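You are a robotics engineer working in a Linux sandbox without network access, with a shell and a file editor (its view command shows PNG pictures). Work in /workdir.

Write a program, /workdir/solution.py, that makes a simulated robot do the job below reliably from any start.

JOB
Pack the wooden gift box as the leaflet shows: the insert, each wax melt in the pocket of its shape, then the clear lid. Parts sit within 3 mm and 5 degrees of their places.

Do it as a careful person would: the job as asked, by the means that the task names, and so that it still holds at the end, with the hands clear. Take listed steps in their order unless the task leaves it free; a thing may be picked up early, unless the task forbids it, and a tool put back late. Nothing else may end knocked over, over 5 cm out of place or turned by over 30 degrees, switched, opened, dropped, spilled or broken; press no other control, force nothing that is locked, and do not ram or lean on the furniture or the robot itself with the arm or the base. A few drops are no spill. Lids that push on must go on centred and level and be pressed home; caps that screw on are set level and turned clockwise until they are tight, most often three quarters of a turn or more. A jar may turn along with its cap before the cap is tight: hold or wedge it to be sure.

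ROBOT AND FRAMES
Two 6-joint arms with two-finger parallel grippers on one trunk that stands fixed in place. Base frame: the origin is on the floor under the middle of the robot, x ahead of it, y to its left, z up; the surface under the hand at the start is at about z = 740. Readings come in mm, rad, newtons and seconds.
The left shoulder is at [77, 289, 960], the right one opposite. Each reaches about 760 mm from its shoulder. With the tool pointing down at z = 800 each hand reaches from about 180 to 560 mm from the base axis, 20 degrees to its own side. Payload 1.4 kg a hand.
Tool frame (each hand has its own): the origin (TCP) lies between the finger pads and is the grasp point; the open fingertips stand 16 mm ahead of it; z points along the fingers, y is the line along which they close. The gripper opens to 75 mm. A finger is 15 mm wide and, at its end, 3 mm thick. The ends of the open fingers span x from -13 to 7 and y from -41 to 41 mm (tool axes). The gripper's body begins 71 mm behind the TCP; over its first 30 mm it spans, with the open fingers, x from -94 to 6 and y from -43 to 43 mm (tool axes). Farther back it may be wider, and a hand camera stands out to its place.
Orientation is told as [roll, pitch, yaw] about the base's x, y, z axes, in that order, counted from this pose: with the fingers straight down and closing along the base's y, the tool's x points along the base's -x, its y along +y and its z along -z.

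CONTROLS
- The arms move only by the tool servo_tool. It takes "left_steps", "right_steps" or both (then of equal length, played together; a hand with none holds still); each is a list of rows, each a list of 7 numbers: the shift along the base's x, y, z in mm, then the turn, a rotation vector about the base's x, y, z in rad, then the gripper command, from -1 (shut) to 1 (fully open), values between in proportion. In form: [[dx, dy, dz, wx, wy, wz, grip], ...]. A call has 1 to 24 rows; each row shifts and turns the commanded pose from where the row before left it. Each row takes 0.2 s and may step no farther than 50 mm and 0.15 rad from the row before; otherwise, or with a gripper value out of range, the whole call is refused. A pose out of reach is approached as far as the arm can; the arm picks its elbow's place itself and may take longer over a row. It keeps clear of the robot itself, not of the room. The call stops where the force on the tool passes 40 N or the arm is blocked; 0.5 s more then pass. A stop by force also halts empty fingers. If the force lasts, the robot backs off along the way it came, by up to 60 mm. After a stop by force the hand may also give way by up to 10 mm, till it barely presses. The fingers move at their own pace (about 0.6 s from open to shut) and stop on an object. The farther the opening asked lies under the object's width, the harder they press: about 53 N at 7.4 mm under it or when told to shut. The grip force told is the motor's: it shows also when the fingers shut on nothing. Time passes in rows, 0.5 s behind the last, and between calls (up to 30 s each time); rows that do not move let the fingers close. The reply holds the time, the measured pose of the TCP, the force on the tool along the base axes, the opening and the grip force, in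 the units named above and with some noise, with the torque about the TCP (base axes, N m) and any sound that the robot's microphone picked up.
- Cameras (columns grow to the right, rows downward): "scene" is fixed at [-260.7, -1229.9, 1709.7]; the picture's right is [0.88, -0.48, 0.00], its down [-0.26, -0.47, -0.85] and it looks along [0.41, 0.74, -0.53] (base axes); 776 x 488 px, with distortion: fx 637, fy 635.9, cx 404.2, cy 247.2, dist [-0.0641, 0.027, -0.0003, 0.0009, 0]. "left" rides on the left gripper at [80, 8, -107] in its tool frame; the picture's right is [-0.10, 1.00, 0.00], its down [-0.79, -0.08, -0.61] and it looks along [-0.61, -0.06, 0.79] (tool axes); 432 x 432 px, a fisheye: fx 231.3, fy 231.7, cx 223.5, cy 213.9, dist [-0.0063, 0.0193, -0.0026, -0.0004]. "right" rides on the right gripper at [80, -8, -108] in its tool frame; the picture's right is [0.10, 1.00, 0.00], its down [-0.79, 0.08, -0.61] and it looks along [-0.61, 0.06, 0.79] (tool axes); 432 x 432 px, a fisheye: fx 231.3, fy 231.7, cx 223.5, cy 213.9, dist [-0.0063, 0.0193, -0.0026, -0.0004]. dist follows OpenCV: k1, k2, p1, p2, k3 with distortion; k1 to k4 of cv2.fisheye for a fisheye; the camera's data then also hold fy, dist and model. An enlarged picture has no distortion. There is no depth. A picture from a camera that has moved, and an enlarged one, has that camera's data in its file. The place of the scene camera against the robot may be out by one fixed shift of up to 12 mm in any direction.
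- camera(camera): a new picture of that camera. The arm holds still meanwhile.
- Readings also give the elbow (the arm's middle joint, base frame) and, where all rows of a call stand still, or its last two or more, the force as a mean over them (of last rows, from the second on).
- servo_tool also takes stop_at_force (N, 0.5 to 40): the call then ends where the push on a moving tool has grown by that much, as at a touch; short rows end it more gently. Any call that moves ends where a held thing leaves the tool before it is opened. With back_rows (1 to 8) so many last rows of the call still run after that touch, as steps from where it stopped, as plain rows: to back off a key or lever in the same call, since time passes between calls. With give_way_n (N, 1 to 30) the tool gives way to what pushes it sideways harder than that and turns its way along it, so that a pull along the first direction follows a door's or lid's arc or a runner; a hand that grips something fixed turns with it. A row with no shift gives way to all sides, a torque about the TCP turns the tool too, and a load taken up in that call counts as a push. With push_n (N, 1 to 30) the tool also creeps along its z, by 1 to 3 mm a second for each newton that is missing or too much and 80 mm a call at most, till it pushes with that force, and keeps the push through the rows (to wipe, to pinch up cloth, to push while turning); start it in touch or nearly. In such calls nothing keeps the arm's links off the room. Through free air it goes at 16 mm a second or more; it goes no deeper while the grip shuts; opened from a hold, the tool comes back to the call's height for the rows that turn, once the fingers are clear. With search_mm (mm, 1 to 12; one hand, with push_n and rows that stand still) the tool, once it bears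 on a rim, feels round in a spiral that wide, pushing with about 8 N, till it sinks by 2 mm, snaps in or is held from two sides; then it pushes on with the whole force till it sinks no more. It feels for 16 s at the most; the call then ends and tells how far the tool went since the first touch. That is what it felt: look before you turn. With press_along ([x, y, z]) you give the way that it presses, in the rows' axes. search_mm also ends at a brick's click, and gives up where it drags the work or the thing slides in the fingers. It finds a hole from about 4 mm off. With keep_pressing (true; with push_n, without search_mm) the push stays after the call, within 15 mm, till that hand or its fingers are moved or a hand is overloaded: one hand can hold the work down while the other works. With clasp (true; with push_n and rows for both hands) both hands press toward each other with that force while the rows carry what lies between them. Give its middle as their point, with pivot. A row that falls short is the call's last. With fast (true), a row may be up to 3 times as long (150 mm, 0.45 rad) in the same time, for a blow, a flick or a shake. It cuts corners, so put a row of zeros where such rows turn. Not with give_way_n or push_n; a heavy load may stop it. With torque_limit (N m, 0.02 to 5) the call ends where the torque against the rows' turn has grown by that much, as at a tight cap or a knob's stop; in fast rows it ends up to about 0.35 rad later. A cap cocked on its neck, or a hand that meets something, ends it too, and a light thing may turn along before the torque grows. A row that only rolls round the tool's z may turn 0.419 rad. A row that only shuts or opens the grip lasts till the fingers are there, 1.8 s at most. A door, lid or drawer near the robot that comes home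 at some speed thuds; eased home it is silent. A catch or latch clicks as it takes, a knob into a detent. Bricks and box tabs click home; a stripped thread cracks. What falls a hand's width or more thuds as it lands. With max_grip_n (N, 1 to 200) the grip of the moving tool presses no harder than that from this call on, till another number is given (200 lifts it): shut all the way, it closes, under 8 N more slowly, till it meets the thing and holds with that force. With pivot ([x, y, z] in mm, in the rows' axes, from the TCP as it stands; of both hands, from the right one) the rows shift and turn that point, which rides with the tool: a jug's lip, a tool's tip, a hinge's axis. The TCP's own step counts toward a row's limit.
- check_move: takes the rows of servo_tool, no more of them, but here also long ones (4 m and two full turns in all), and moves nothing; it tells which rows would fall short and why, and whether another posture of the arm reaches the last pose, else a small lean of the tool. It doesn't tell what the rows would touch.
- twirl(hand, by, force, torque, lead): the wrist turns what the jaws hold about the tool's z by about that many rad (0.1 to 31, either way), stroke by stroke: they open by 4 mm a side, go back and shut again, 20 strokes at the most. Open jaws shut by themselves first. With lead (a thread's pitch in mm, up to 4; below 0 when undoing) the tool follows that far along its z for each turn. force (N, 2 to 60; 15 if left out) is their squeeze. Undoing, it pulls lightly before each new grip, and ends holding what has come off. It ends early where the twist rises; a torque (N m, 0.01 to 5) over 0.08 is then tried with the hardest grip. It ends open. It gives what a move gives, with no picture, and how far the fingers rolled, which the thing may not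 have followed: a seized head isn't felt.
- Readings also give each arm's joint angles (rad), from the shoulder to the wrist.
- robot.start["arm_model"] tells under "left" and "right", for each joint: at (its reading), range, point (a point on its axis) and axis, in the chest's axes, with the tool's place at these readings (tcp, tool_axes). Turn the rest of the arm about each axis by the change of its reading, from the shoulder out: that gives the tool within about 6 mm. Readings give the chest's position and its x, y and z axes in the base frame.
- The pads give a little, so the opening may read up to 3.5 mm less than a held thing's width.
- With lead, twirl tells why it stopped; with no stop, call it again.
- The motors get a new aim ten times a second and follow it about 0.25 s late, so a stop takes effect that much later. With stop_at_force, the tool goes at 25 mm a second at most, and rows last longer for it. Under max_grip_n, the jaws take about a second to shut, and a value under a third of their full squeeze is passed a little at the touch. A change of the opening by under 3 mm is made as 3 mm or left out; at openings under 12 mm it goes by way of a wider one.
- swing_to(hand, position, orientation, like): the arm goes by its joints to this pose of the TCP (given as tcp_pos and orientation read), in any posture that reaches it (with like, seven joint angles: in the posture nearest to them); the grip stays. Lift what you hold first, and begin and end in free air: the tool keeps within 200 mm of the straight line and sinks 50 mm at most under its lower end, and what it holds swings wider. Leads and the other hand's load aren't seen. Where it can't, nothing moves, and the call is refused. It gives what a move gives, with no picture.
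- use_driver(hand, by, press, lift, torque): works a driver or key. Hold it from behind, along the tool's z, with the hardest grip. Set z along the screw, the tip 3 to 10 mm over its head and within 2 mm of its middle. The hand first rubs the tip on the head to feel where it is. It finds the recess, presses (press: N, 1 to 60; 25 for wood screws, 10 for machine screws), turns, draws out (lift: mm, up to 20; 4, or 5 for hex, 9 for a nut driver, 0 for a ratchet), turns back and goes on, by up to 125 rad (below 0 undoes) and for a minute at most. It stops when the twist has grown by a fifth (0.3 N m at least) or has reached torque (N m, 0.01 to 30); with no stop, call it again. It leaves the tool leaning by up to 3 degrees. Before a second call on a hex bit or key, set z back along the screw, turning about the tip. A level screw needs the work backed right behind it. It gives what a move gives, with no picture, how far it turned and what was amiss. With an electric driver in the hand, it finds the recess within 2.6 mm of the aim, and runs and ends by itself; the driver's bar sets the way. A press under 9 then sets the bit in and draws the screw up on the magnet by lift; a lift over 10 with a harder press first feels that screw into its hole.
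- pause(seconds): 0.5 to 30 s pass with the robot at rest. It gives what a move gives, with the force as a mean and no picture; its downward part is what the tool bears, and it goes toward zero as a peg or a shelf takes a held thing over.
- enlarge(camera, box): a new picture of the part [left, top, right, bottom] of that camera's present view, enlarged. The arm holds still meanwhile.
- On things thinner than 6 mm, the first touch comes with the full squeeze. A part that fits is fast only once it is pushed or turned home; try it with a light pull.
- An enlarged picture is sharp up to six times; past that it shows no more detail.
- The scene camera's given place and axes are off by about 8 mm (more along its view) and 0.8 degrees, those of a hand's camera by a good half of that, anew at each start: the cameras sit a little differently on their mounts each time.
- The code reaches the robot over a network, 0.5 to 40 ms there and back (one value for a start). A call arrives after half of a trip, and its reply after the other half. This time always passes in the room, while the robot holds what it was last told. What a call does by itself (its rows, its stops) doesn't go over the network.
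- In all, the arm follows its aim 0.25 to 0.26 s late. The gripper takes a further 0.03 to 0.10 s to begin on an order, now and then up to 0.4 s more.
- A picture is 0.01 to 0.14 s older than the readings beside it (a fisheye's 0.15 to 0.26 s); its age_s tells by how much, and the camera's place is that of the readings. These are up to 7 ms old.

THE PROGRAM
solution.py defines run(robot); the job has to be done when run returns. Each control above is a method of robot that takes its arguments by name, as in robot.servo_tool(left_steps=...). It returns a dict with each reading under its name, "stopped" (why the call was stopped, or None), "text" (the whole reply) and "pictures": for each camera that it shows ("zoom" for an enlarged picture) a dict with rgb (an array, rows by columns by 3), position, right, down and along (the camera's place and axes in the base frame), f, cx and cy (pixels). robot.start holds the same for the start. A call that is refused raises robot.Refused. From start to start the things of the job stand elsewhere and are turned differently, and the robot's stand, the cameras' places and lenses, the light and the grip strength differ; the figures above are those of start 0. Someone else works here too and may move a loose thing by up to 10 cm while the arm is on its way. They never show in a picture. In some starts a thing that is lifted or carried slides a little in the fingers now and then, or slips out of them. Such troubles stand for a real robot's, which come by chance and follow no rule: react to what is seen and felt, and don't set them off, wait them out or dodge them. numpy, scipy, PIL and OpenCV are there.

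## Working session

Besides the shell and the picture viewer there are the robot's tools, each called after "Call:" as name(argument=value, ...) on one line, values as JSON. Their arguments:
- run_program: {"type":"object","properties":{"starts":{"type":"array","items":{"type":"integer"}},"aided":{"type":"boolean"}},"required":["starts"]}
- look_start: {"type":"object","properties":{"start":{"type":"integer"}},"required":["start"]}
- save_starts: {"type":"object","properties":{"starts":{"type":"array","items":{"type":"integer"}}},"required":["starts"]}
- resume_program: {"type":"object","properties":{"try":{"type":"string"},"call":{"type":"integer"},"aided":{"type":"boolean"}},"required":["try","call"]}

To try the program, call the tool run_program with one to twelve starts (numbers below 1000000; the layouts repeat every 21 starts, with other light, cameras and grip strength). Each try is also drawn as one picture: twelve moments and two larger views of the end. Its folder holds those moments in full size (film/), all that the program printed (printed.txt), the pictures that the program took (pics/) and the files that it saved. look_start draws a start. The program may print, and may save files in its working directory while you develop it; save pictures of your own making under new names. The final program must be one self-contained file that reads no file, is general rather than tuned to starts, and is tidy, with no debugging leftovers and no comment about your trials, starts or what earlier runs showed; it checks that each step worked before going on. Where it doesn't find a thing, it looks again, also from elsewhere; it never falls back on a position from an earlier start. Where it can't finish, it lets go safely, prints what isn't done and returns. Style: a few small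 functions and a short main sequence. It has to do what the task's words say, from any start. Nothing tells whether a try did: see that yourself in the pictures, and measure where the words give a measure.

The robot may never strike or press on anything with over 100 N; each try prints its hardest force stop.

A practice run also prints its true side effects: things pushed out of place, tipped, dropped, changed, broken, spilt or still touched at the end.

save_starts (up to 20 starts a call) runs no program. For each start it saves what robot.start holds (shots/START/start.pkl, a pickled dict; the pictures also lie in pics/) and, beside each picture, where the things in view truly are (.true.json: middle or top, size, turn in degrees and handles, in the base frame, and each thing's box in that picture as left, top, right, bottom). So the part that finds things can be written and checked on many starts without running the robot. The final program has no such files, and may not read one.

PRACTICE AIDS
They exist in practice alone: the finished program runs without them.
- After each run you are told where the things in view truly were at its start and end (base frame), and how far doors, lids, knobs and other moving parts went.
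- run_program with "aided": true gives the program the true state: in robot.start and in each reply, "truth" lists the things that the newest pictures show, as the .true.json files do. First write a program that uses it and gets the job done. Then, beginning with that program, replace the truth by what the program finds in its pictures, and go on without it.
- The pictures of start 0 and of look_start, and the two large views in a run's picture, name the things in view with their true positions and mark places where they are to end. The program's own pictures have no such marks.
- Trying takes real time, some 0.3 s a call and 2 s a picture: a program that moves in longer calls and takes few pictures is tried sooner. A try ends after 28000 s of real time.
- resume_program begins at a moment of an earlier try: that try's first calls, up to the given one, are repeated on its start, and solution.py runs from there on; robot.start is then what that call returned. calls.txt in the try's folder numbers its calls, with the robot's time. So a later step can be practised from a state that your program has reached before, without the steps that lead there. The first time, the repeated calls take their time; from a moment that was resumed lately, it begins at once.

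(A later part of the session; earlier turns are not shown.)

```bash
cd /workdir && ./build.sh && cat src/geom.py src/fit.py src/parts.py
```

```text
from contextlib import suppress
from itertools import product
from operator import itemgetter

import cv2
import numpy as np
from scipy.spatial import ConvexHull
from scipy.spatial.transform import Rotation

# ---------------------------------------------------------------- geometry (mm; poses are 4 x 4)


def unit(v):
    return v / (np.linalg.norm(v, axis=-1, keepdims=True) + 1e-12)


def pose(at=(0, 0, 0), turn=(0, 0, 0)):
    T = np.eye(4)
    T[:3, :3], T[:3, 3] = Rotation.from_rotvec(turn).as_matrix(), at
    return T


def shift(x=0, y=0, z=0):
    return pose((x, y, z))


def spin(x=0, y=0, z=0):
    return pose(turn=np.radians([x, y, z]))


def inv(T):
    return np.linalg.inv(T)


def apply(T, points):
    return np.asarray(points, float) @ T[:3, :3].T + T[:3, 3]


def rotvec(T):
    return Rotation.from_matrix(T[:3, :3]).as_rotvec()


def twist(T):
    return np.r_[rotvec(T), T[:3, 3]]


def angle(T):
    return np.degrees(np.linalg.norm(rotvec(T)))


def apart(A, B):
    """Whether two poses differ so much that a plan made for one doesn't suit the other."""
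    return np.linalg.norm((A - B)[:3, 3]) > 22 or angle(inv(A) @ B) > 12


def yaw_of(T):
    return np.degrees(np.arctan2(T[1, 0], T[0, 0]))


def tilt_of(T):
    return np.degrees(np.arccos(np.clip(T[2, 2], -1, 1)))


def levelled(T, z):
    return shift(*T[:2, 3], z) @ spin(z=yaw_of(T))


def along_sight(eye, T, z):
    """The pose moved along the line from the eye to this height."""
    return shift(*(T[:3, 3] - eye) * (z - T[2, 3]) / (T[2, 3] - eye[2])) @ T


def wrap(degrees, period=360):
    return (degrees + period / 2) % period - period / 2


def at_height(points, z):
    return np.c_[points, np.full(len(points), z)]


def rectangle(x, y):
    return np.array([[x, -y], [x, y], [-x, y], [-x, -y]], float)


def regular(n, *radii, start=90):
    a = np.radians(start + np.arange(n * len(radii)) * 360 / (n * len(radii)))
    return np.c_[np.cos(a), np.sin(a)] * np.tile(radii, n)[:, None]


def mirrored(half):
    """The outline whose right half is given from the bottom up."""
    return np.array(list(half) + [(-x, y) for x, y in half[::-1] if x], float)


def outward(outline):
    return unit(np.roll(outline, -1, 0) - outline) @ [[0, -1], [1, 0]]


def encloses(outline, points):
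    a, b = outline - points[:, None], np.roll(outline, -1, 0) - points[:, None]
    return np.abs(np.arctan2(a[..., 0] * b[..., 1] - a[..., 1] * b[..., 0], (a * b).sum(-1)).sum(1)) > 3


def grown(outline, by):
    n = outward(outline)
    m = np.roll(n, 1, 0)
    return outline + by * (n + m) / (1 + (n * m).sum(1))[:, None]


# ---------------------------------------------------------------- edge models and fitting them to a picture


class Model:
    """The edges of a part. A row holds both ends, both faces' normals, the rounding and a colour step."""

    def __init__(self):
        self.edges, self.walls, self.tops = np.zeros((0, 17)), np.zeros((0, 6)), []

    def add(self, a, b, first, second, rounding=0, step=(0, 0, 0), crease=0):
        """Step: the colour change on entering the first face. Crease: the weight where both faces show, below 0 if concave."""
        parts = [np.broadcast_to(v, (len(a), k)) for v, k in zip((a, b, first, second, rounding, step, crease), (3, 3, 3, 3, 1, 3, 1))]
        self.edges = np.r_[self.edges, np.concatenate(parts, 1)]

    def ring(self, outline, z, first, second, **rest):
        """Level edges; the faces are given by their slope, 0 facing up, 90 outward and -90 inward."""
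        n = at_height(outward(outline), 0)
        faces = [n * np.sin(s) + [0, 0, np.cos(s)] for s in np.radians([first, second])]
        a = at_height(outline, z)
        self.add(a, np.roll(a, -1, 0), *faces, **rest)

    def line(self, points, out, step, rounding=0, weight=1):
        """A border that always shows. Without a way out it is one side of a wire."""
        points = np.array(points, float)
        self.add(points[:-1], points[1:], out, 0, rounding, step, weight)

    def wall(self, outline, low, high):
        self.walls = np.r_[self.walls, np.c_[outline, np.roll(outline, -1, 0), np.tile([low, high], (len(outline), 1))]]

    def block(self, outline, low, high, rounding, step, crease=1, foot=True):
        core, n = grown(outline, -rounding), at_height(outward(outline), 0)
        self.ring(core, high - rounding, 0, 90, rounding=rounding, step=step, crease=crease)
        if foot:
            self.ring(core, low + rounding, 90, 180, rounding=rounding, step=step)
        convex = np.cross(np.roll(n, 1, 0), n)[:, 2] > 0
        self.add(at_height(core, low + 2)[convex], at_height(core, high - 2)[convex], n[convex], np.roll(n, 1, 0)[convex], rounding, step)
        self.wall(core, low + rounding, high - rounding)
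        self.tops.append((core, high - rounding))

    def joined(self, other, T, shown=True):
        """This model together with another that stands level at pose T. If that isn't shown, it only hides edges."""
        model, flat = Model(), lambda points: points @ T[:2, :2].T + T[:2, 3]
        edges = other.edges[:None if shown else 0].copy()
        for k in (0, 3, 6, 9):
            edges[:, k:k + 3] = edges[:, k:k + 3] @ T[:3, :3].T + T[:3, 3] * (k < 6)
        walls = np.c_[flat(other.walls[:, :2]), flat(other.walls[:, 2:4]), other.walls[:, 4:] + T[2, 3]]
        model.edges, model.walls = np.r_[self.edges, edges], np.r_[self.walls, walls]
        model.tops = self.tops + [(flat(outline), z + T[2, 3]) for outline, z in other.tops]
        return model

    def covers(self, points, eye, own=False):
        """Whether a top face lies between each point and the eye. The model's own points may lie in a pocket of that face."""
        hidden = np.zeros(len(points), bool)
        for outline, z in self.tops:
            share = (z - points[:, 2:]) / (eye[2] - points[:, 2:])
            behind = (np.abs(share[:, 0] - 0.5) < 0.5) & encloses(outline, (points + share * (eye - points))[:, :2])
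            hidden |= behind & ~(own & encloses(outline, points[:, :2]))
        return hidden

    def hides(self, points, eye):
        """Whether a wall stands between each point and the eye."""
        if not len(self.walls):
            return np.zeros(len(points), bool)
        ray = eye - points
        side, off = self.walls[:, 2:4] - self.walls[:, :2], self.walls[:, :2] - points[:, None, :2]
        det = ray[:, :1] * side[:, 1] - ray[:, 1:2] * side[:, 0] + 1e-9
        along = (off[..., 0] * side[:, 1] - off[..., 1] * side[:, 0]) / det
        across = (off[..., 0] * ray[:, 1:2] - off[..., 1] * ray[:, :1]) / det
        z = points[:, 2:] + along * ray[:, 2:]
        far = along * np.linalg.norm(ray, axis=1)[:, None] > 0.7
        return (far & (along < 1) & (across >= 0) & (across <= 1) & (z > self.walls[:, 4]) & (z < self.walls[:, 5])).any(1)

    def outline_at(self, index, share, eye):
        """Points of the edges as the eye sees them, the way out of the first face, and their weights."""
        e = self.edges[index]
        point, run = e[:, :3] + share[:, None] * (e[:, 3:6] - e[:, :3]), unit(e[:, 3:6] - e[:, :3])
        sight, first, second = unit(eye - point), e[:, 6:9], e[:, 9:12]
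        a, b = (first * sight).sum(1), (second * sight).sum(1)
        both = (a > 0) & (b > 0)
        out = unit(np.cross(run, sight))
        hint = np.where(both[:, None], (second - first) * np.where(e[:, 16:] < 0, -1, 1), first + second)
        out[(out * hint).sum(1) < 0] *= -1
        point = point + e[:, 12:13] * np.where(both[:, None], unit(first + second), out)
        weight = np.where(both, np.abs(e[:, 16]) * (np.minimum(a, b) > 0.1), (e[:, 16] >= 0) * (np.maximum(a, b) > 0))
        return point, out, np.where(second.any(1), weight, e[:, 16])


class View:
    """An undistorted picture with the pose of its camera."""

    def __init__(self, picture, camera):
        self.rgb = picture["rgb"].astype(np.float32)
        self.f, self.centre = picture["f"], np.array([picture["cx"], picture["cy"]])
        self.camera, self.size = camera, np.array(self.rgb.shape[1::-1])
        self.blocked = cv2.morphologyEx((self.rgb.max(2) < 10).astype(np.uint8), cv2.MORPH_OPEN, np.ones((11, 11), np.uint8))
        self.blurred = {}

    def pixels(self, points):
        p = apply(inv(self.camera), points)
        return self.f * p[..., :2] / np.maximum(p[..., 2:], 1) + self.centre

    def scale(self, T):
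        """Pixels to a mm at this pose."""
        return self.f / np.linalg.norm(T[:3, 3] - self.camera[:3, 3])

    def rays(self, pixels):
        p = (np.atleast_2d(pixels) - self.centre) / self.f
        return unit(at_height(p, 1)) @ self.camera[:3, :3].T

    def colours(self, pixels, blur=0.7):
        if blur not in self.blurred:
            self.blurred[blur] = cv2.GaussianBlur(self.rgb, (0, 0), blur)
        pixels = pixels.astype(np.float32)
        return cv2.remap(self.blurred[blur], pixels[..., 0], pixels[..., 1], cv2.INTER_LINEAR, borderMode=cv2.BORDER_REPLICATE)

    def shows(self, pixels, margin=4):
        x, y = np.clip(np.round(pixels), 0, self.size - 1).astype(int).T
        return ((pixels > margin) & (pixels < self.size - margin)).all(1) & (self.blocked[y, x] == 0)


def samples(view, model, T, others=(), spacing=5):
    """Visible points along the model's edges: where they lie, their pixels and normals, and what to expect there."""
    e, eye = model.edges, apply(inv(T), view.camera[:3, 3])
    ends = np.clip([view.pixels(apply(T, e[:, k:k + 3])) for k in (0, 3)], -3000, 3000)
    count = np.round(np.linalg.norm(ends[1] - ends[0], axis=1) / spacing).astype(int).clip(1, 200)
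    index = np.repeat(np.arange(len(e)), count)
    share = (np.arange(len(index)) - np.repeat(np.cumsum(count) - count, count) + 0.5) / count[index]
    point, out, weight = model.outline_at(index, share, eye)
    world = apply(T, point)
    pixel = view.pixels(world)
    keep = (weight > 0) & view.shows(pixel) & (apply(inv(view.camera), world)[:, 2] > 20)
    keep[keep] = ~(model.hides(point[keep], eye) | model.covers(point[keep], eye, True))
    for other, U in others:
        ray = apply(inv(U), world[keep]), apply(inv(U), view.camera[:3, 3])
        keep[keep] = ~(other.hides(*ray) | other.covers(*ray))
    index, share, point, out, weight, pixel = (v[keep] for v in (index, share, point, out, weight, pixel))
    worth = weight * 25 / (9 + np.bincount(index, minlength=1)[index])  # the errors along one edge aren't independent
    normal = unit(view.pixels(apply(T, point + 0.1 * unit(e[index, 3:6] - e[index, :3]))) - pixel) @ [[0, -1], [1, 0]]
    normal *= np.sign(((view.pixels(apply(T, point + 0.1 * out)) - pixel) * normal).sum(1))[:, None]
    return dict(index=index, share=share, point=point, pixel=pixel, normal=normal, weight=worth, sure=weight, step=unit(e[index, 13:16]))


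def response(change, step):
    """The strength of a colour change across an edge; nothing where it goes against the expected step."""
    size, agree = np.linalg.norm(change, axis=-1), -(change * step).sum(-1)
    return np.where(np.abs(step).sum(-1) > 0, np.minimum(size, 2 * agree).clip(0), size)


def find_edges(view, s, reach):
    """For each sample, how far off the picture's edge lies (pixels) and how much that can be trusted."""
    blur, stride = (0.7, 0.5) if reach < 8 else (1.2, 1) if reach < 16 else (2.5, 2)
    t = np.arange(-np.ceil(reach) - 3 * stride, np.ceil(reach) + 3.1 * stride, stride)
    line = s["pixel"][:, None] + t[:, None] * s["normal"][:, None]
    along = (s["normal"] @ [[0, -1], [1, 0]])[:, None]
    profile = sum(view.colours(line + k * along, blur) for k in (-1.5, 0, 1.5)) / 3
    strength = response(np.gradient(profile, t, axis=1), s["step"][:, None])
    mid = strength[:, 1:-1]
    peak = (mid >= strength[:, :-2]) & (mid > strength[:, 2:])
    best = (peak * np.sqrt(mid) * np.exp(-(t[1:-1] / reach) ** 2)).argmax(1)
    row = np.arange(len(best))
    a, b, c = (strength[row, best + k] for k in range(3))
    offset = t[best + 1] + (t[1] - t[0]) * np.clip(0.5 * (a - c) / (a - 2 * b + c - 1e-6), -1, 1)
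    contrast = b * max(1, blur) / (profile.mean((1, 2)) + 30)
    return offset, peak[row, best] * np.clip(contrast / 0.03 - 0.3, 0, 1)


def fit(view, model, T, centre, doubt, others, first):
    """Refine the pose T, which is expected at centre with this covariance, seeking edges first pixels wide and then ever closer.

    Gives the share of edges found, the pose and its covariance."""
    prior, last = inv(doubt), max(2, view.scale(T) / 3)
    for reach in [*np.geomspace(first, last, int(np.log(first / last) * 2.6) + 2), last]:
        s = samples(view, model, T, others)
        if len(s["point"]) < 12:
            return 0, T, doubt
        offset, trust = find_edges(view, s, reach)
        aim = s["pixel"] + offset[:, None] * s["normal"]
        for _ in range(4):
            C = inv(view.camera) @ T
            p = apply(C, s["point"])
            miss = ((aim - view.pixels(apply(T, s["point"]))) * s["normal"]).sum(1)
            slope = np.c_[s["normal"], -(s["normal"] * p[:, :2]).sum(1) / p[:, 2]] * view.f / p[:, 2:] @ C[:3, :3]
            J = np.c_[np.cross(s["point"], slope), slope]
            w = s["weight"] * trust / (1 + (3 * miss / reach) ** 2) ** 2 / reach ** 2
            left = inv(J.T * w @ J + prior)
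            move = left @ (J.T * w @ miss - prior @ twist(inv(centre) @ T))
            T = T @ pose(move[3:], move[:3])
    return np.average((trust > 0.3) & (np.abs(miss) < 0.65 * last), weights=s["weight"] * s["sure"]), T, left


def spread(degrees, mm):
    return np.diag(np.r_[np.radians(degrees), mm] ** 2)


def slide(view, model, poses, off, others=()):
    """The poses, each slid in its own plane by up to off mm to where it matches best; the best of them first."""
    scale = view.scale(poses[0])
    blur = max(1.5, round(off * scale / 20))
    view.colours(np.zeros((1, 1, 2)), blur)
    image = view.blurred[blur]
    level = (image.mean(2, keepdims=True) + 30) / blur
    dy, dx = (g / level * (view.blocked == 0)[..., None] for g in np.gradient(image, axis=(0, 1)))
    span = np.linspace(-off, off, 2 * int(off * scale / blur / 1.2) + 1)
    moves = at_height(np.stack(np.meshgrid(span, span), -1).reshape(-1, 2), 0)
    ranked = []
    for T in poses:
        s = samples(view, model, T, others, 9)
        s = {k: v[::len(v) // 250 + 1] for k, v in s.items()}
        if len(s["point"]) < 12:
            continue
        pixels = view.pixels(apply(T, s["point"]) + (moves @ T[:3, :3].T)[:, None])
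        x, y = np.clip(np.round(pixels), 0, view.size - 1).astype(int).transpose(2, 0, 1)
        change = dx[y, x] * s["normal"][:, :1] + dy[y, x] * s["normal"][:, 1:]
        score = np.minimum(response(change, s["step"]), 0.12) @ s["weight"] / s["weight"].sum()
        ranked.append((score.max(), T @ shift(*moves[score.argmax()])))
    return [T for _, T in sorted(ranked, key=itemgetter(0), reverse=True)]


def locate(view, model, poses, off, others, prior, exposed):
    """The best fit at the first pose or near any of them; prior gives the centre and covariance for a fit that begins at a pose.

    A fit counts less where the others leave under the exposed share of its edges in sight."""
    def scored(start, first):
        found, T, left = fit(view, model, start, *prior(start), others, first)
        if exposed and found:
            in_sight, whole = (samples(view, model, T, hiding)["sure"].sum() + 1 for hiding in (others, ()))
            found *= min(1, in_sight / whole / exposed)
        return found, T, left

    first = max(8, 2.5 * view.scale(poses[0]))
    starts = slide(view, model, poses, off, () if exposed else others)[:3 if off > 6 else 1]
    result = max((scored(T, first) for T in [poses[0], *starts]), key=itemgetter(0))
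    if 0.4 < result[0] < 0.85:
        result = max([result, *(scored(result[1] @ shift(*step), first / 2) for step in regular(5, 1.4))], key=itemgetter(0))
    return result


# ---------------------------------------------------------------- the parts (each has its origin in the middle of its foot)

TABLE = 740
BRIGHT, DARK, WOOD, GOLD, RED = (1, 1, 1), (-1, -1, -1), (1, 0, -1), (1, 0.7, -1.7), (2, -1.3, -0.7)
FLOOR, RIM = 6, 18  # heights of the box
PLATE, POCKET, RIB = 12, 4, 28  # heights of the insert
MELT = 22
LID, BOW = 38.1, 54  # heights of the lid
POCKETS = {  # in the leaflet's order: place in the insert, outline, colour of the melt
    "star": ((62, 32), regular(5, 22.2, 12.95), (225, 195, 30)),
    "hexagon": ((0, 32), regular(6, 20.62, start=0), (215, 130, 45)),
    "heart": ((-62, 32), mirrored([(0, -19.3), (12.8, -6.6), (19.05, 4), (17.4, 12.7), (9.65, 17.1), (4, 15.3), (0, 11.6)]), (225, 130, 170)),
    "triangle": ((62, -32), mirrored([(16.7, -13.7), (20.29, -7.32), (3.8, 21.26)]), (150, 100, 215)),
    "square": ((0, -32), rectangle(17.52, 17.52), (100, 170, 100)),
    "drop": ((-62, -32), mirrored([(4.57, -18.81), (12.15, -13.65), (15.49, -5.13), (13.47, 3.69), (0, 23.69)]), (100, 160, 225)),
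}
TURNS = {"star": 5, "hexagon": 6, "triangle": 3, "square": 4}  # ways round in which a melt fits


def melt_outline(name):
    if name == "square":
        return mirrored([(14, -16.5), (16.5, -14), (16.5, 14), (14, 16.5)])
    return regular(5, 21, 12.15) if name == "star" else grown(POCKETS[name][1], -1)


def melt_model(name):
    model, colour = Model(), np.array(POCKETS[name][2], float)
    model.block(melt_outline(name), 0, MELT, 1.5 if name == "star" else 1.1, colour - colour.mean(), 0.4)
    return model


def insert_model(boxed=False):
    model = Model()
    model.block(rectangle(95, 61.9), 0, PLATE, 0.5, BRIGHT, 0.5, foot=False)
    if not boxed:
        model.ring(rectangle(95, 62), 1, 90, 180, step=BRIGHT)
    model.block(rectangle(40, 2), PLATE - 1, RIB, 1, (0, 0, 0), 0, foot=False)
    for place, outline, _ in POCKETS.values():
        low, high = outline + place, grown(outline, 0.88) + place
        model.ring(high, PLATE, 0, -54, step=BRIGHT, crease=0.4)
        model.ring(low, PLATE - 1.25, -54, -90, step=BRIGHT, crease=1)
        model.ring(low, POCKET + 0.15, -90, 0, step=BRIGHT, crease=-0.6)
        model.wall(low, POCKET, PLATE - 1)
        model.wall(high, PLATE - 1, PLATE)
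    return model


def box_model():
    model, base = Model(), rectangle(106, 73)
    model.block(base, 0, FLOOR - 0.3, 0.3, WOOD, 0)
    model.tops.clear()
    model.ring(grown(base, -3.9), RIM - 2, 45, 90, step=WOOD, crease=1)
    model.ring(grown(base, -5.9), RIM, 0, 45, step=WOOD)
    model.ring(grown(base, -9.9), RIM - 1.5, -45, -90, step=WOOD, crease=1)
    model.ring(grown(base, -9.9), FLOOR, -90, 0, crease=-0.3)
    rim, n = grown(base, -3.9), at_height(outward(base), 0)
    model.add(at_height(rim, FLOOR + 1), at_height(rim, RIM - 2), n, np.roll(n, 1, 0), step=WOOD)
    for inset, high in ((3.9, RIM - 2), (5.9, RIM), (8.4, RIM), (9.9, RIM - 1.5)):
        model.wall(grown(base, -inset), 0, high)
    return model


def lid_model():
    model, band = Model(), at_height(rectangle(104.8, 71.7)[[0, 1, 2, 3, 0]], 2.8)
    for way in (1, -1):
        model.line(band[::way], 0, GOLD, 0.95, 0.55)
    loop = np.array([(11.1, -9.3), (29.6, -14.8), (37, -13.9), (37, 13.9), (29.6, 14.8), (11.1, 9.3)])
    for x in (1, -1):
        model.block(loop * x, 39.7, 50.5, 1.5, RED, 0.3)
        model.wall(np.array([(105 * x, -7), (105 * x, 7)]), 0, LID - 1)
        model.line([(106.1 * x, -5, LID), (106.1 * x, 5, LID)], (x, 0, 0), RED)
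        for y in (1, -1):
            model.line([(42 * x, 5.95 * y, LID), (106.1 * x, 5.95 * y, LID), (106.1 * x, 5.95 * y, 2)], (0, y, 0), RED)
    model.tops.append((rectangle(106, 6.5), LID - 0.5))
    return model


FINGER = np.array([(-22.9, 0, -6), (-4.85, 0, 16), (6.3, 0, 16), (7, 2.65, 16), (5.9, 6.5, -4), (6.7, 10.8, -20)])  # tool frame


def fingers_model(gap):
    model = Model()
    for side in (1, -1):
        points = (FINGER + [0, gap / 2, 0]) * [1, side, 1]
        for k, out in enumerate([(0, -side, 0), (0, -side, 0), (1, 0, 1), (0, side, 0), (0, side, 0)]):
            model.line(points[k:k + 2], out, DARK)
    return model
```

```bash
cd /workdir && cat src/things.py src/spot.py src/arm.py src/plan.py
```

```text
LEANS = range(0, 51, 3)


class Thing:
    """A part of the job. Its pose is kept relative to its holder: a hand, another thing or the table (None).

    A loose thing isn't known to lie level at its usual height."""

    def __init__(self, name, model, solids, turns, pinches=(), base=None, place=None, depth=0, squeeze=25):
        self.name, self.model, self.solids = name, model, solids
        self.turns = [spin(z=k * 360 / turns) for k in range(turns)]
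        self.base, self.place, self.depth, self.squeeze = base, place, depth, squeeze
        self.grips = leaning_grips(pinches)
        self.outline, self.height = solids[0]
        self.large = np.abs(self.outline).max() > 50
        self.holder, self.local, self.lost, self.loose = None, shift(450, 0, TABLE), True, False
        self.rounds, self.failures, self.tried = 0, 0, np.zeros((2, len(self.grips) // len(LEANS)))

    @property
    def pose(self):
        return self.holder.pose @ self.local if self.holder else self.local

    @pose.setter
    def pose(self, T):
        self.local = inv(self.holder.pose) @ T if self.holder else T

    def pass_to(self, holder):
        T, self.holder = self.pose, holder
        self.pose = T

    def corners(self):
        return apply(self.pose, np.r_[at_height(self.outline, 0), at_height(self.outline, self.height)])

    def rim(self):
        """Points round the foot, in the thing's own frame."""
        ends = at_height(self.outline, 0)
        return np.concatenate(np.linspace(ends, np.roll(ends, -1, 0), 10 if self.large else 2, endpoint=False))

    def distances(self, points):
        """For each solid, how far the points lie outside it."""
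        p = apply(inv(self.pose), points)
        return [np.maximum((p[..., :2] @ outward(outline).T - (outline * outward(outline)).sum(1)).max(-1), p[..., 2] - top)
                for outline, top in self.solids]

    def goal(self):
        """The nearest of the poses in which the thing is packed."""
        return min((self.base.pose @ self.place @ turn for turn in self.turns), key=lambda T: angle(inv(T) @ self.pose))

    def misfit(self):
        """How far the worst corner is off sideways, and the lowest and highest corner's height over its place."""
        corners = at_height(self.outline, 0)
        off = apply(inv(self.goal()) @ self.pose, corners) - corners
        return np.linalg.norm(off[:, :2], axis=1).max(), off[:, 2].min(), off[:, 2].max()

    def on_side(self):
        """Whether this is a melt that stands on its side, or is held so that it can't be set down flat."""
        return not self.large and (tilt_of(DOWN @ self.local) > 60 if self.holder else tilt_of(self.pose) > 52)

    def sits(self, degrees):
        aside, _, high = self.misfit()
        return aside < 5.5 and high < (4.5 if self.name == "lid" else 2.8) and abs(yaw_of(inv(self.goal()) @ self.pose)) < degrees


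def finger_pose(tip, heading, lean):
    """The tool's pose for pads centred over the tip point and reaching down to it."""
    rise = 7 * np.cos(np.radians(lean)) + 7.5 * np.sin(np.radians(lean))
    return shift(*tip) @ shift(z=rise) @ spin(z=heading) @ spin(y=-lean) @ DOWN @ shift(1, 0, -9)


def stable_pinches(hull, z):
    """Ways to pinch a convex outline between one of its flats and what lies across from it."""
    for a, b, n in zip(hull, np.roll(hull, -1, 0), outward(hull)):
        depth, along = (a - hull) @ n, unit(b - a)
        across = hull[depth > depth.max() - 0.4].mean(0)
        if (b - a) @ along > 7 and a @ along + 1 < across @ along < b @ along - 1:
            yield (*(across + n * depth.max() / 2), z), np.degrees(np.arctan2(along[1], along[0])), depth.max()


def leaning_grips(pinches, frame=np.eye(4)):
    """Tool poses and widths for pinches given by tip point, heading and width."""
    return [(frame @ finger_pose(tip, heading + flip, lean), width) for tip, heading, width in pinches for flip in (0, 180) for lean in LEANS]


def side_grips(melt):
    """Ways to pinch a melt that stands on its side, from above: by its faces, or where it is widest."""
    up = melt.pose[2, :2]
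    upright = shift(z=MELT / 2) @ spin(z=np.degrees(np.arctan2(up[0], -up[1]))) @ spin(x=90)
    x, _, z = apply(inv(upright), at_height(melt.outline, 0)).T
    low = min(3, z[x < x.min() + 1].max() - 5, z[x > x.max() - 1].max() - 5)
    return leaning_grips([((0, 0, 3), 0, MELT), (((x.min() + x.max()) / 2, 0, low), 90, np.ptp(x))], upright)


def tipping_grips(melt):
    """Tool poses over a spot in which the held melt just touches the table, tipped so far that it falls flat."""
    corners = apply(inv(melt.holder.pose), melt.corners())
    poses = [spin(x=way) @ spin(y=lean) @ DOWN for way in (58, 0, -58) for lean in range(-60, 61, 10)]
    return [shift(z=2 - apply(T, corners)[:, 2].min()) @ T for T in poses if abs((T @ melt.local)[2, 2]) > 0.8]


def make_things():
    box = Thing("box", box_model(), [(rectangle(106, 73), RIM)], 2)
    by_rib, by_pockets = ((0, 0, PLATE + 3), 0, 4), ((-33, -36, POCKET + 0.8), 90, 31)
    insert = Thing("insert", insert_model(), [(rectangle(95, 62), PLATE), (rectangle(40, 2), RIB)], 1,
                   [by_rib, by_pockets], box, shift(z=FLOOR), RIM - FLOOR, 50)
    melts = []
    for name, (place, _, _) in POCKETS.items():
        hull = melt_outline(name)[ConvexHull(melt_outline(name)).vertices]
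        melts.append(Thing(name, melt_model(name), [(hull, MELT)], TURNS.get(name, 1), stable_pinches(hull, 10.5),
                           insert, shift(*place, POCKET), PLATE - POCKET))
    lid = Thing("lid", lid_model(), [(rectangle(106, 73), LID), (rectangle(38, 15), BOW)], 2,
                [((0, 0, LID + 3), 0, 18)], box, shift(z=FLOOR), RIM - FLOOR, 40)
    return box, insert, melts, lid


# ---------------------------------------------------------------- spotting things by colour and size

SHADES = {  # hue, its tolerance, least and most saturation
    "box": (27, 14, 0.33, 1), "lid": (350, 14, 0.36, 1), "star": (49, 12, 0.4, 1), "hexagon": (28, 9, 0.45, 1),
    "heart": (338, 18, 0.2, 0.65), "triangle": (268, 28, 0.22, 1), "square": (122, 38, 0.18, 1), "drop": (210, 14, 0.32, 1),
}
CELL = 4
GRID = np.stack(np.meshgrid(np.arange(140, 780, CELL), np.arange(-620, 620, CELL)), -1)
ATTITUDES = Rotation.from_euler("ZXZ", [(way, tilt, yaw - way) for tilt in range(0, 91, 10) for yaw in range(0, 360, 10)
                                        for way in np.linspace(0, 360, 1 + int(35 * np.sin(np.radians(tilt))), endpoint=False)],
                                degrees=True).as_matrix()


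def stencil(thing, yaw):
    """Weights for the top view: above 0 where the thing shows its colour, below 0 round it and in its pockets."""
    def drawn(outlines):
        image = np.zeros((2 * half + 1,) * 2, np.uint8)
        for outline in outlines:
            corners = apply(spin(z=yaw), at_height(grown(outline, -2), 0))[:, :2] / CELL + half
            cv2.fillPoly(image, [np.round(corners * 16).astype(np.int32)], 1, shift=4)
        return image

    half = int(np.linalg.norm(thing.outline, axis=1).max() / CELL) + 5
    inside = drawn([rectangle(106, 6), rectangle(38, 12)] if thing.name == "lid" else [thing.outline])
    near, far = (cv2.dilate(inside, cv2.getStructuringElement(cv2.MORPH_ELLIPSE, (k, k))) for k in (5, 11))
    holes = drawn([regular(8, 14) + place for place, _, _ in POCKETS.values() if thing.name == "insert"])
    bright, dark = inside - holes, far - near + 4 * holes
    return (bright / bright.sum() - dark / dark.sum()).astype(np.float32)


def likeness(colours, thing, seen):
    """How well each colour suits the thing. The insert is told by being lighter than what is round it."""
    if thing.name == "insert":
        light = np.log(colours.min(2) + 10)
        return np.where(seen, light, np.median(light[seen])) * 1.4
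    hue, saturation, value = cv2.cvtColor(colours / 255, cv2.COLOR_RGB2HSV).transpose(2, 0, 1)
    shade, tolerance, pale, strong = SHADES[thing.name]
    return seen & (np.abs(wrap(hue - shade)) <= tolerance) & (saturation >= pale) & (saturation <= strong) & (value > 0.1)


def likely_poses(view, thing):
    """The few poses on the table at which the picture's colours suit the thing best."""
    pixels = view.pixels(np.dstack([GRID, np.full(GRID.shape[:2], TABLE + thing.height * (1 if thing.large else 0.6))]))
    seen = view.shows(pixels.reshape(-1, 2)).reshape(GRID.shape[:2]) & (np.linalg.norm(GRID - view.camera[:2, 3], axis=-1) < 420)
    top_view = likeness(view.colours(pixels), thing, seen).astype(np.float32)
    yaws = range(0, 180, 5) if thing.large else [0]
    scores = np.array([cv2.filter2D(top_view, -1, stencil(thing, yaw)) for yaw in yaws])
    for _ in range(3):
        k, row, column = np.unravel_index(scores.argmax(), scores.shape)
        if scores[k, row, column] > 0.4:
            yield shift(*GRID[row, column], TABLE) @ spin(z=yaws[k])
        scores[:, np.linalg.norm(GRID - GRID[row, column], axis=-1) < (80 if thing.large else 30)] = 0


def fallen_poses(view, thing):
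    """Poses to try for a thing that may lie anyhow near the line of sight to its present pose."""
    eye = view.camera[:3, 3]
    if thing.large:
        return [along_sight(eye, thing.pose, TABLE + z) @ spin(*tilt, yaw) for z in (2, 11, 20, 29)
                for tilt in [(0, 0), *regular(4, 7)] for yaw in (0, 180, -4, 4, 176, 184)]
    on_box = along_sight(eye, thing.pose @ shift(z=0.6 * MELT), TABLE + RIM + MELT / 2)
    poses = [on_box @ spin(*tilt) @ spin(z=yaw) @ shift(z=-MELT / 2)
             for tilt in [(0, 0), *regular(6, 20)] for yaw in range(0, 360 // len(thing.turns), 15)]
    rgb = cv2.blur(view.rgb, (3, 3))
    strength = np.ptp(rgb, axis=2) * likeness(rgb, thing, view.blocked == 0)
    for share in (0, 0.5, 0.65):  # the wood is a paler orange
        patches = cv2.morphologyEx((strength > share * strength.max()).astype(np.uint8), cv2.MORPH_OPEN, np.ones((7, 7)))
        borders = cv2.findContours(patches, cv2.RETR_EXTERNAL, cv2.CHAIN_APPROX_SIMPLE)[0]
        if borders:
            poses = outline_poses(eye, view.rays(max(borders, key=cv2.contourArea)[:, 0]), thing) + poses
    return [thing.goal()] * int(np.linalg.norm((thing.goal() - on_box)[:2, 3]) < 20) + poses


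def outline_poses(eye, rays, melt):
    """The poses in which the melt best fills a bundle of rays. Outlines are compared by how far they reach in each direction."""
    axis = unit(rays.min(0) + rays.max(0))
    across = unit(np.cross(axis, [0, 1, 0]))
    ways, distance = regular(24, 1) @ [across, np.cross(axis, across)], (TABLE + 22 - eye[2]) / axis[2]
    corners = np.concatenate([at_height(grown(melt.outline, -0.4), z * (MELT / 2 - 0.4)) for z in (-1, 1)])
    points = corners @ ATTITUDES.transpose(0, 2, 1) + distance * axis
    seen, expected = ((p @ ways.T / (p @ axis)[..., None]).max(-2) for p in (rays, points))
    centred = np.eye(24) - ways @ ways.T / 12
    scale = (seen.mean() / expected.mean(1))[:, None]
    middles = eye + unit(axis + (seen - scale * expected) @ ways / 12) * distance / scale
    misses = ((seen - scale * expected) @ centred).std(1) * distance + (np.abs(middles[:, 2] - TABLE - 25) - 25).clip(0) / 20
    poses = np.tile(np.eye(4), (len(misses), 1, 1))
    poses[:, :3, :3], poses[:, :3, 3] = ATTITUDES, middles
    return list(poses[np.argsort(misses)[:40]] @ shift(z=-MELT / 2))


# ---------------------------------------------------------------- the arms

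SIDE = {"left": 1, "right": -1}
UPPER, FORE, WRIST, HAND, CRANK = 264, np.hypot(245, 60), 74, 166.3, 44
FULL_STRETCH, REACH = 510, 500  # from shoulder to wrist: the most that is commanded, and that is planned
DOWN = spin(y=180)


def tool_pose(side, q):
    """Joints: base, shoulder, elbow, wrist pitch, wrist yaw, roll."""
    q = np.degrees(q)
    return (shift(60, 300 * SIDE[side], 960) @ spin(z=q[0]) @ shift(20) @ spin(y=q[1]) @ shift(z=UPPER) @ spin(y=q[2] - 90)
            @ shift(245, 0, 60) @ spin(y=q[3]) @ shift(WRIST) @ spin(z=q[4]) @ spin(x=q[5]) @ shift(HAND, 0, -CRANK) @ spin(y=90))


def joints(side, T):
    """The joints for tool poses (any number of them), and how far the arm is stretched."""
    x, z = T[..., :3, 0], T[..., :3, 2]
    w = T[..., :3, 3] - HAND * z - CRANK * x - [60, 300 * SIDE[side], 960]
    base = np.arctan2(w[..., 1], w[..., 0])
    c, s = np.cos(base), np.sin(base)
    pitch = np.arctan2(-z[..., 2], z[..., 0] * c + z[..., 1] * s)
    yaw = np.arcsin(np.clip(z[..., 1] * c - z[..., 0] * s, -1, 1))
    under = -np.stack([np.sin(pitch) * c, np.sin(pitch) * s, np.cos(pitch)], -1)
    roll = np.arctan2((x * np.cross(z, under)).sum(-1), (x * under).sum(-1))
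    out, up = np.hypot(w[..., 0], w[..., 1]) - 20 - WRIST * np.cos(pitch), w[..., 2] + WRIST * np.sin(pitch)
    stretch = np.hypot(out, up)
    span = np.minimum(stretch, FULL_STRETCH)
    shoulder = np.arctan2(out, up) - np.arccos(np.clip((UPPER ** 2 + span ** 2 - FORE ** 2) / (2 * UPPER * span), -1, 1))
    elbow = np.arccos(np.clip((span ** 2 - UPPER ** 2 - FORE ** 2) / (2 * UPPER * FORE), -1, 1)) + np.arctan2(60, 245)
    return np.stack([base, shoulder, elbow, pitch - shoulder - elbow + np.pi / 2, yaw, roll], -1), stretch


def stand(offsets):
    """The shift of the whole arm that keeps the tool true in its middle posture: the joints' offsets mostly turn it."""
    q = joints("left", shift(450, 300, 820) @ DOWN)[0]
    return shift(*(tool_pose("left", q) - tool_pose("left", q + offsets))[:3, 3])


def jacobian(moved):
    """How a pose turns and shifts, in its own axes, with a change of each joint."""
    T = inv(moved(np.zeros(6)))
    return np.array([twist(T @ moved(d)) for d in np.eye(6) * 1e-4]).T / 1e-4


# ---------------------------------------------------------------- choosing grips


def placed(poses, points):
    return points @ np.swapaxes(poses[..., :3, :3], -1, -2) + poses[..., None, :3, 3]


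def clearances(points, things):
    """The least distance of each set of points (last but one axis) from each solid of the things."""
    return np.array([d.min(-1) for thing in things for d in thing.distances(points)] + [np.full(points.shape[:-2], 999)])


def cheapest(cost, what):
    """The index of the least cost."""
    if not cost.size or cost.min() > 900:
        raise Stopped(f"the hands don't get at {what}")
    return np.unravel_index(cost.argmin(), cost.shape)


def opening(width):
    return width + 14


def grip_costs(hands, grips, poses, others=()):
    """The cost of holding a part, by its pose, the arm and the grip; it rises where the others are in the hand's way."""
    tools = np.array(poses)[:, None] @ np.array([grip for grip, _ in grips])
    cost = np.stack([hand.strain(tools) for hand in hands], 1)
    if others:
        points = placed(tools, np.array([np.concatenate(hand_points(opening(width))) for _, width in grips]))
        room = np.r_[clearances(points, others), [points[..., 2].min(-1) - TABLE]]
        cost += (((5 - room).clip(0) / 3) ** 3).sum(0).clip(0, 1000)[:, None]
    return cost


def end_costs(hands, part, grips, base, others=()):
    """The same for the part in its place on this base, by the way round that it goes in. Held by its rib, the insert would hide the box."""
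    cost = grip_costs(hands, grips, [base @ part.place @ turn for turn in part.turns], [thing for thing in others if thing.name != "box"])
    return np.where([width > 8 for _, width in grips], cost, np.inf)


def free_poses(part, others, ground):
    """Poses in front of the box or beside it in which the part and the fingers have room, and the cost of going by way of them."""
    box_x, box_y, width = ground
    xs, ys = (range(-140, 1, 20), range(-260, 261, 20)) if part.large else (range(-215, -110, 20), range(-240, 241, 30))
    poses = np.array([shift(box_x + x, box_y + y, TABLE) @ spin(z=yaw) for x in xs for y in ys for yaw in range(0, 360, 15)])
    beyond = np.abs(placed(poses, at_height(part.outline, 0))[..., 1] - box_y).max(1) - width
    room = clearances(placed(poses, np.r_[part.rim(), part.rim() / 2]), others).min(0)
    need = 15 if part.large else 25
    moved = np.linalg.norm(placed(poses, part.rim()) - apply(levelled(part.pose, TABLE), part.rim()), axis=-1)
    cost = 1.5 + ((need - room).clip(0) / 5) ** 2 + (beyond.clip(0) / 15) ** 2 + moved.mean(1) / 400 + 5 * (moved.max(1) < 15)
    free = (room > need / 2) & (beyond < 50)
    return poses[free], cost[free]


def plan(hands, part, others, ground):
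    """The hand, grip and target pose for the part, and whether that is its place or a spot to take it again from."""
    if isinstance(part.holder, Hand):
        grips = [(inv(part.local), part.holder.gap)]
        start = np.array([[0 if hand is part.holder else np.inf] for hand in hands])
    else:
        grips, start = part.grips, grip_costs(hands, part.grips, [part.pose], others)[0] + part.tried.repeat(len(LEANS), 1)
    best_end = end_costs(hands, part, part.grips, part.base.pose, others).min(0)
    targets = [part.base.pose @ part.place @ turn for turn in part.turns]
    cost = start + end_costs(hands, part, grips, part.base.pose, others) + (300 if isinstance(part.holder, Hand) and part.failures > 1 else 0)
    if cost.min() > best_end.min() + 3:
        spots, detours = free_poses(part, others, ground)

        def by_way_of(some, obstacles):
            onward = (grip_costs(hands, part.grips, spots[some], obstacles) + best_end).min((1, 2)) + detours[some]
            return start + grip_costs(hands, grips, spots[some], obstacles) + onward[:, None, None]

        least = by_way_of(slice(None), ()).min((1, 2)) if len(spots) else np.zeros(0)
        for k in range(0, min(len(spots), 600), 30):
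            some = np.argsort(least)[k:k + 30]
            if least[some[0]] < cost.min():
                targets, cost = [*targets, *spots[some]], np.r_[cost, by_way_of(some, others)]
    target, arm, grip = cheapest(cost, f"the {part.name} or its place")
    part.tried[arm, grip // len(LEANS)] += not part.holder
    return hands[arm], grips[grip], targets[target], target < len(part.turns)


def overlook(hands, point):
    """The hand and the pose from which its camera sees this point of the table best."""
    poses = np.array([shift(*point[:2], TABLE + 15) @ spin(y=-lean) @ DOWN @ shift(-20, 0, -115) for lean in range(10, 46, 5)])
    cost = np.array([hand.strain(poses) + hand.joints(poses)[1] / 500 for hand in hands])
    arm, k = np.unravel_index(cost.argmin(), cost.shape)
    return hands[arm], poses[k]
```

```bash
cd /workdir && cat src/hand.py src/main.py
```

```text
STOPS = np.array([[-2.1, -0.7, 0.36, -1.52, -1.52, -2.04], [2.1, 2.04, 3, 1.52, 1.52, 2.04]])
LIMITS = STOPS + [[0.07], [-0.07]]
FRICTION = np.array([4.5, 20, 10, 18, 14, 12]) / 1000  # how far each joint trails its command (rad)
SAG = np.array([0, 0, -9, 2, 0, 2]) / 1000
BACKLASH = np.array([3.5, 2, 3, 3.5, 4, 4]) / 1000
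SLIP = np.array([1.5, 3, 3.5, 3, 2, 2]) / 1000  # scatter of where each joint stops
OFFSETS, DOUBT = np.array([0, 10, 3, 0, 0, 0]) / 1000, np.diag([9, 10, 10, 45, 25, 35]) ** 2 / 1e6  # of the joints, as expected
LEVEL = [0, 1, 5]  # tilts and height in a twist
FINE = np.array([1, 1.2, 1.8, 2.5, 3, 5]) / 1000  # joint errors that aren't worth a move


def camera_pose(picture):
    T = shift(*picture["position"])
    T[:3, :3] = Rotation.from_matrix(np.c_[picture["right"], picture["down"], picture["along"]]).as_matrix()
    return T


def hand_points(gap):
    """Points on the fingers (first left, then right), the gripper's body and its camera, in the tool frame."""
    finger = np.array([(6.5, 0, 16), (-5, 0, 16), (6.5, 3, 16), (-5, 3, 16), (6.5, 5, 6), (-13, 4, 6), (6.5, 7, -4), (-22, 0, -4),
                       (6.5, 11, -20), (-35, 6, -20), (6.5, 0, -71), (6.5, 32, -71), (-40, 32, -71), (-80, 0, -71)]) + [0, gap / 2, 0]
    body = [(x, y, -71) for x in (6, -94) for y in (-60, 60)]
    camera = [(x, y, z) for x in (68, 92) for y in (-20, 20) for z in (-95, -119)]
    return finger, finger * [1, -1, 1], np.array(body, float), np.array(camera, float)


class Stopped(Exception):
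    """A step went wrong and has to be begun again."""


class Hand:
    """An arm and its camera. The pose is that of the motors, corrected for joint offsets and backlash."""

    def __init__(self, robot, side):
        self.robot, self.side, self.lens = robot, side, robot.start["pictures"][side]
        self.aim, self.gap, self.grip = self.reading(robot.start), robot.start[side + "_finger_gap"], 1
        self.mount = inv(self.aim) @ camera_pose(self.lens)
        self.motors, self.play, self.offsets = joints(side, self.aim)[0], np.zeros(6), OFFSETS
        self.sag, self.friction, self.doubt, self.stand = SAG, FRICTION, DOUBT, stand(OFFSETS)

    def reading(self, reply):
        T = shift(*reply[self.side + "_tcp_pos"])
        T[:3, :3] = Rotation.from_euler("xyz", reply[self.side + "_orientation"]).as_matrix()
        return T @ DOWN

    def note(self, reply):
        q, sign = reply[self.side + "_joint angles"], SIDE[self.side]
        motors = np.array([-sign * q[0], q[1], q[3], q[4], sign * (q[5] - np.pi / 2), -sign * q[6]])
        self.play, self.motors = np.clip(self.play + motors - self.motors, -BACKLASH, BACKLASH), motors
        self.gap = reply[self.side + "_finger_gap"]

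    @property
    def links(self):
        return self.motors - self.play + self.offsets

    @property
    def pose(self):
        return self.tool(self.links)

    def tool(self, links):
        return self.stand @ tool_pose(self.side, links)

    def joints(self, poses):
        return joints(self.side, inv(self.stand) @ poses)

    def strain(self, poses):
        """How awkward the tool poses are for the arm; endless where they are out of its reach."""
        q, stretch = self.joints(poses)
        within = (stretch < REACH) & (q - self.offsets > LIMITS[0]).all(-1) & (q - self.offsets < LIMITS[1]).all(-1)
        lean = np.degrees(np.arccos(-poses[..., 2, 2].clip(-1, 1)))
        by_trunk = ([192, 886] - (poses @ self.mount)[..., :3:2, 3]).min(-1).clip(0)  # the camera, in x and z
        cost = ((stretch - 475).clip(0) / 22) ** 2 + (lean / 45) ** 4 + (q[..., 5] / 2.5) ** 2 + (by_trunk / 7) ** 2
        return np.where(within, cost, np.inf)

    def way(self, A, B, step, straight):
        """Joint angles from pose A to pose B that start and end gently: along a straight line, or joint by joint."""
        a, b = self.joints(np.array([A, B]))[0]
        turn = np.linalg.norm(rotvec(B @ inv(A))) if straight else np.abs(b - a) @ [1, 0, 0, 0, 1, 1] + abs((b - a)[1:4].sum())
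        count = int(max(np.linalg.norm((B - A)[:3, 3]) / step, turn / 0.08, np.abs(b - a).max() / 0.12)) + 1
        shares = (1 - np.cos(np.linspace(0, np.pi, count + 1))) / 2
        if not straight:
            return a + shares[:, None] * (b - a)
        poses = [pose(A[:3, 3] + s * (B - A)[:3, 3], s * rotvec(B @ inv(A))) @ pose(turn=rotvec(A)) for s in shares]
        return self.joints(np.array(poses))[0]

    def send(self, poses, **options):
        """Command the poses, one a row."""
        for k in range(0, len(poses), 18):
            rows = []
            for goal in poses[k:k + 18]:
                step, self.aim = np.r_[goal[:3, 3] - self.aim[:3, 3], rotvec(goal @ inv(self.aim))], goal
                count = int(max(np.linalg.norm(step[:3]) / 49, np.linalg.norm(step[3:]) / 0.148)) + 1
                rows += [[*(step / count).tolist(), self.grip]] * count
            for j in range(0, len(rows), 24):
                reply = self.robot.servo_tool(**{self.side + "_steps": rows[j:j + 24]}, **options)
                self.note(reply)
                if reply["stopped"]:
                    self.aim = self.reading(reply)
                    raise Stopped(reply["stopped"])
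                if "out of reach" in reply["text"]:
                    self.stay()
                    break

    def stay(self):
        """Set the commanded pose to where the tool is. It isn't known after a row that fell short, nor after a stop of either hand."""
        reply = self.robot.pause(seconds=0.5)
        position, orientation, like = (list(reply[f"{self.side}_{key}"]) for key in ("tcp_pos", "orientation", "joint angles"))
        self.aim = self.reading(reply)
        self.note(self.robot.swing_to(hand=self.side, position=position, orientation=orientation, like=like))

    def follow(self, path, learn=False, high=False):
        """Go through the joint angles, with each joint's command leading by its friction and backlash.

        To stay high, the shoulder gets no lead downward: at speed it needs none."""
        change = path[-1] - self.links
        turn = np.sign(change) * (np.abs(change) > FINE)
        motors = np.where(turn, path - self.offsets + turn * BACKLASH, self.motors)
        lead = self.sag + turn * self.friction
        lead[1] = min(lead[1], 0) if high else lead[1]
        self.send([tool_pose(self.side, np.clip(q + lead, *STOPS)) for q in [*motors, motors[-1], motors[-1]]])
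        if learn:
            short = np.abs(turn) * (motors[-1] - self.motors)
            self.sag = np.clip(self.sag + 0.3 * short, SAG - FRICTION, SAG + FRICTION)
            self.friction = np.clip(self.friction + 0.25 * turn * short, 0.7 * FRICTION, 1.4 * FRICTION)

    def move(self, goal, step=20, straight=True, learn=False):
        self.follow(self.way(self.pose, goal, step, straight), learn, not straight)

    def correction(self, goal, part):
        """The change of the fewest joints that brings the held part to the goal, and how much nearer than by the shoulder alone."""
        radius = np.abs(part.outline).max()
        weights = np.array([10 + radius / 3, 10 + radius / 3, radius, 1, 1, 3])
        J = jacobian(lambda change: self.tool(self.links + change) @ part.local) * weights[:, None]
        need = twist(inv(part.pose) @ goal) * weights
        across = J - np.outer(unit(J[:, 1]), unit(J[:, 1]) @ J)
        choices = np.array([moving for moving in product((0, 1), repeat=6) if moving[1]])
        changes = np.linalg.pinv(J * choices[:, None]) @ need
        left = ((need - changes @ J.T) ** 2).sum(1)
        best = 1 + (left + choices @ ((across * SLIP) ** 2).sum(0) + (changes ** 2).sum(1) * 150)[1:].argmin()
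        return changes[best], np.sqrt(max(0, left[0] - left[best]))

    def swoop(self, change, down, learn=False):
        """Change the joints, and the shoulder so much more that the tool ends this far down."""
        lever = np.linalg.norm(self.pose[:2, 3] - [60, 300 * SIDE[self.side]]) - 20
        change = change + np.eye(6)[1] * down / lever
        self.follow(self.links + np.linspace(0, 1, int(np.abs(change).max() / 0.008) + 3)[:, None] * change, learn)

    def settle(self, goal, within=0.7, tries=5):
        if self.joints(goal)[1] > FULL_STRETCH:
            raise Stopped("the arm doesn't reach so far")
        for attempt in range(tries):
            self.move(goal, 6, learn=True)
            off = inv(goal) @ self.pose
            if np.linalg.norm(off[:3, 3]) < within and angle(off) < 0.7:
                break
            if attempt and self.pose[2, 3] > goal[2, 3] + 10:
                raise Stopped("the hand is held up")

    def rise(self, by, step=6):
        self.move(shift(z=by) @ self.pose, step)

    def is_empty(self):
        self.send([self.aim] * 4)
        return self.gap < 2

    def open(self, gap):
        self.grip = float(np.clip(gap / 37.5 - 1, -1, 1))
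        self.send([self.aim] * 2)

    def shut(self, force):
        self.grip = -1
        self.send([self.aim] * 6, max_grip_n=force)

    def view(self, picture):
        """The picture as taken from the camera's present pose, with the gripper marked as blocking it."""
        view = View(picture, self.pose @ self.mount)
        for points in hand_points(self.gap - 1.5)[:3]:
            cv2.fillConvexPoly(view.blocked, cv2.convexHull(view.pixels(apply(self.pose, points)).round().astype(np.int32)), 1)
        view.blocked = cv2.dilate(view.blocked, np.ones((5, 5), np.uint8))
        return view

    def wide(self):
        """The fisheye's picture, undistorted."""
        picture, f = self.robot.camera(camera=self.side)["pictures"][self.side], 230
        lens = np.array([[picture["f"], 0, picture["cx"]], [0, picture["fy"], picture["cy"]], [0, 0, 1]])
        flat = np.array([[f, 0, 1.5 * f], [0, f, 1.3 * f], [0, 0, 1]])
        maps = cv2.fisheye.initUndistortRectifyMap(lens, np.array(picture["dist"], float), np.eye(3), flat, (3 * f, int(1.7 * f)), cv2.CV_32FC1)
        return self.view(dict(rgb=cv2.remap(picture["rgb"], *maps, cv2.INTER_CUBIC), f=f, cx=1.5 * f, cy=1.3 * f))

    def zoom(self, middle, size):
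        """An enlarged picture of a square window, given in focal lengths."""
        ends = np.array([(-size / 2, 0), (size / 2, 0)]) + middle
        pixels = self.lens["f"] * np.arctan(np.linalg.norm(ends, axis=1))[:, None] * unit(ends) + [self.lens["cx"], self.lens["cy"]]
        (left, right), row = pixels[:, 0].clip(0, 431), pixels[:, 1].mean().clip(10, 420)
        reply = self.robot.enlarge(camera=self.side, box=[int(v) for v in (left, row - 10, right, row + 10)])
        return self.view(reply["pictures"]["zoom"])

    def look(self, points, margin=0.06):
        """A picture that covers the points as far as the lens allows."""
        p = apply(inv(self.pose @ self.mount), points)
        p = np.clip(p[:, :2] / np.maximum(p[:, 2:], 20), [-1.4, -1.2], [1.4, 0.4])
        size = np.ptp(p, axis=0).max() + 2 * margin
        return self.wide() if size > 1.55 else self.zoom((p.min(0) + p.max(0)) / 2, max(size, 0.3))

    def find_fingers(self):
        """Measure where the camera sits from the fingertips in its picture."""
        view, model = self.zoom((0, -0.1), 0.95), fingers_model(self.gap)
        view.blocked[:] = 0
        T = slide(view, model, [self.pose @ shift(z=z) for z in range(-12, 13, 2)], 9)[0]
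        T = shift(*T[:3, 3] - self.pose[:3, 3]) @ self.pose
        found, T, _ = fit(view, model, T, T, spread([0.02] * 3, [4] * 3), (), 8)
        if found > 0.5:
            self.mount = inv(T) @ view.camera
        return found > 0.5

    def distrust(self, share):
        self.doubt = (1 - share) * self.doubt + share * DOUBT

    def sway(self, T):
        """How the joints' offsets show in the tilt and height of a thing that lies level, and the covariance of these."""
        local = inv(self.pose) @ T
        J = jacobian(lambda change: stand(self.offsets + change) @ tool_pose(self.side, self.links + change) @ local)[LEVEL]
        return J, J @ (self.doubt + np.eye(6) * 0.002 ** 2) @ J.T + np.diag([0.006, 0.006, 1.4]) ** 2

    def calibrate(self, seen, left, height):
        """Correct the offsets by a thing that lies level at this height, seen with this covariance; gives its corrected pose."""
        relative, level = inv(self.pose) @ seen, levelled(seen, height)
        J, before = self.sway(level)
        doubt = self.doubt + np.eye(6) * 0.002 ** 2
        gain = doubt @ J.T @ inv(before)
        self.offsets = self.offsets - gain @ twist(inv(level) @ seen)[LEVEL]
        self.doubt, self.stand = doubt - gain @ (before - left[np.ix_(LEVEL, LEVEL)]) @ gain.T, stand(self.offsets)
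        return self.pose @ relative


def run(robot):
    job = Job(robot)
    for hand in job.hands:
        hand.find_fingers()
    for _ in range(3):
        job.pack()
        if job.attempt(job.finish) and not job.unpacked():
            break
    for hand in 2 * job.hands:
        job.attempt(job.let_go, hand)
    for part in job.unpacked():
        print("not done:", part.name)
```

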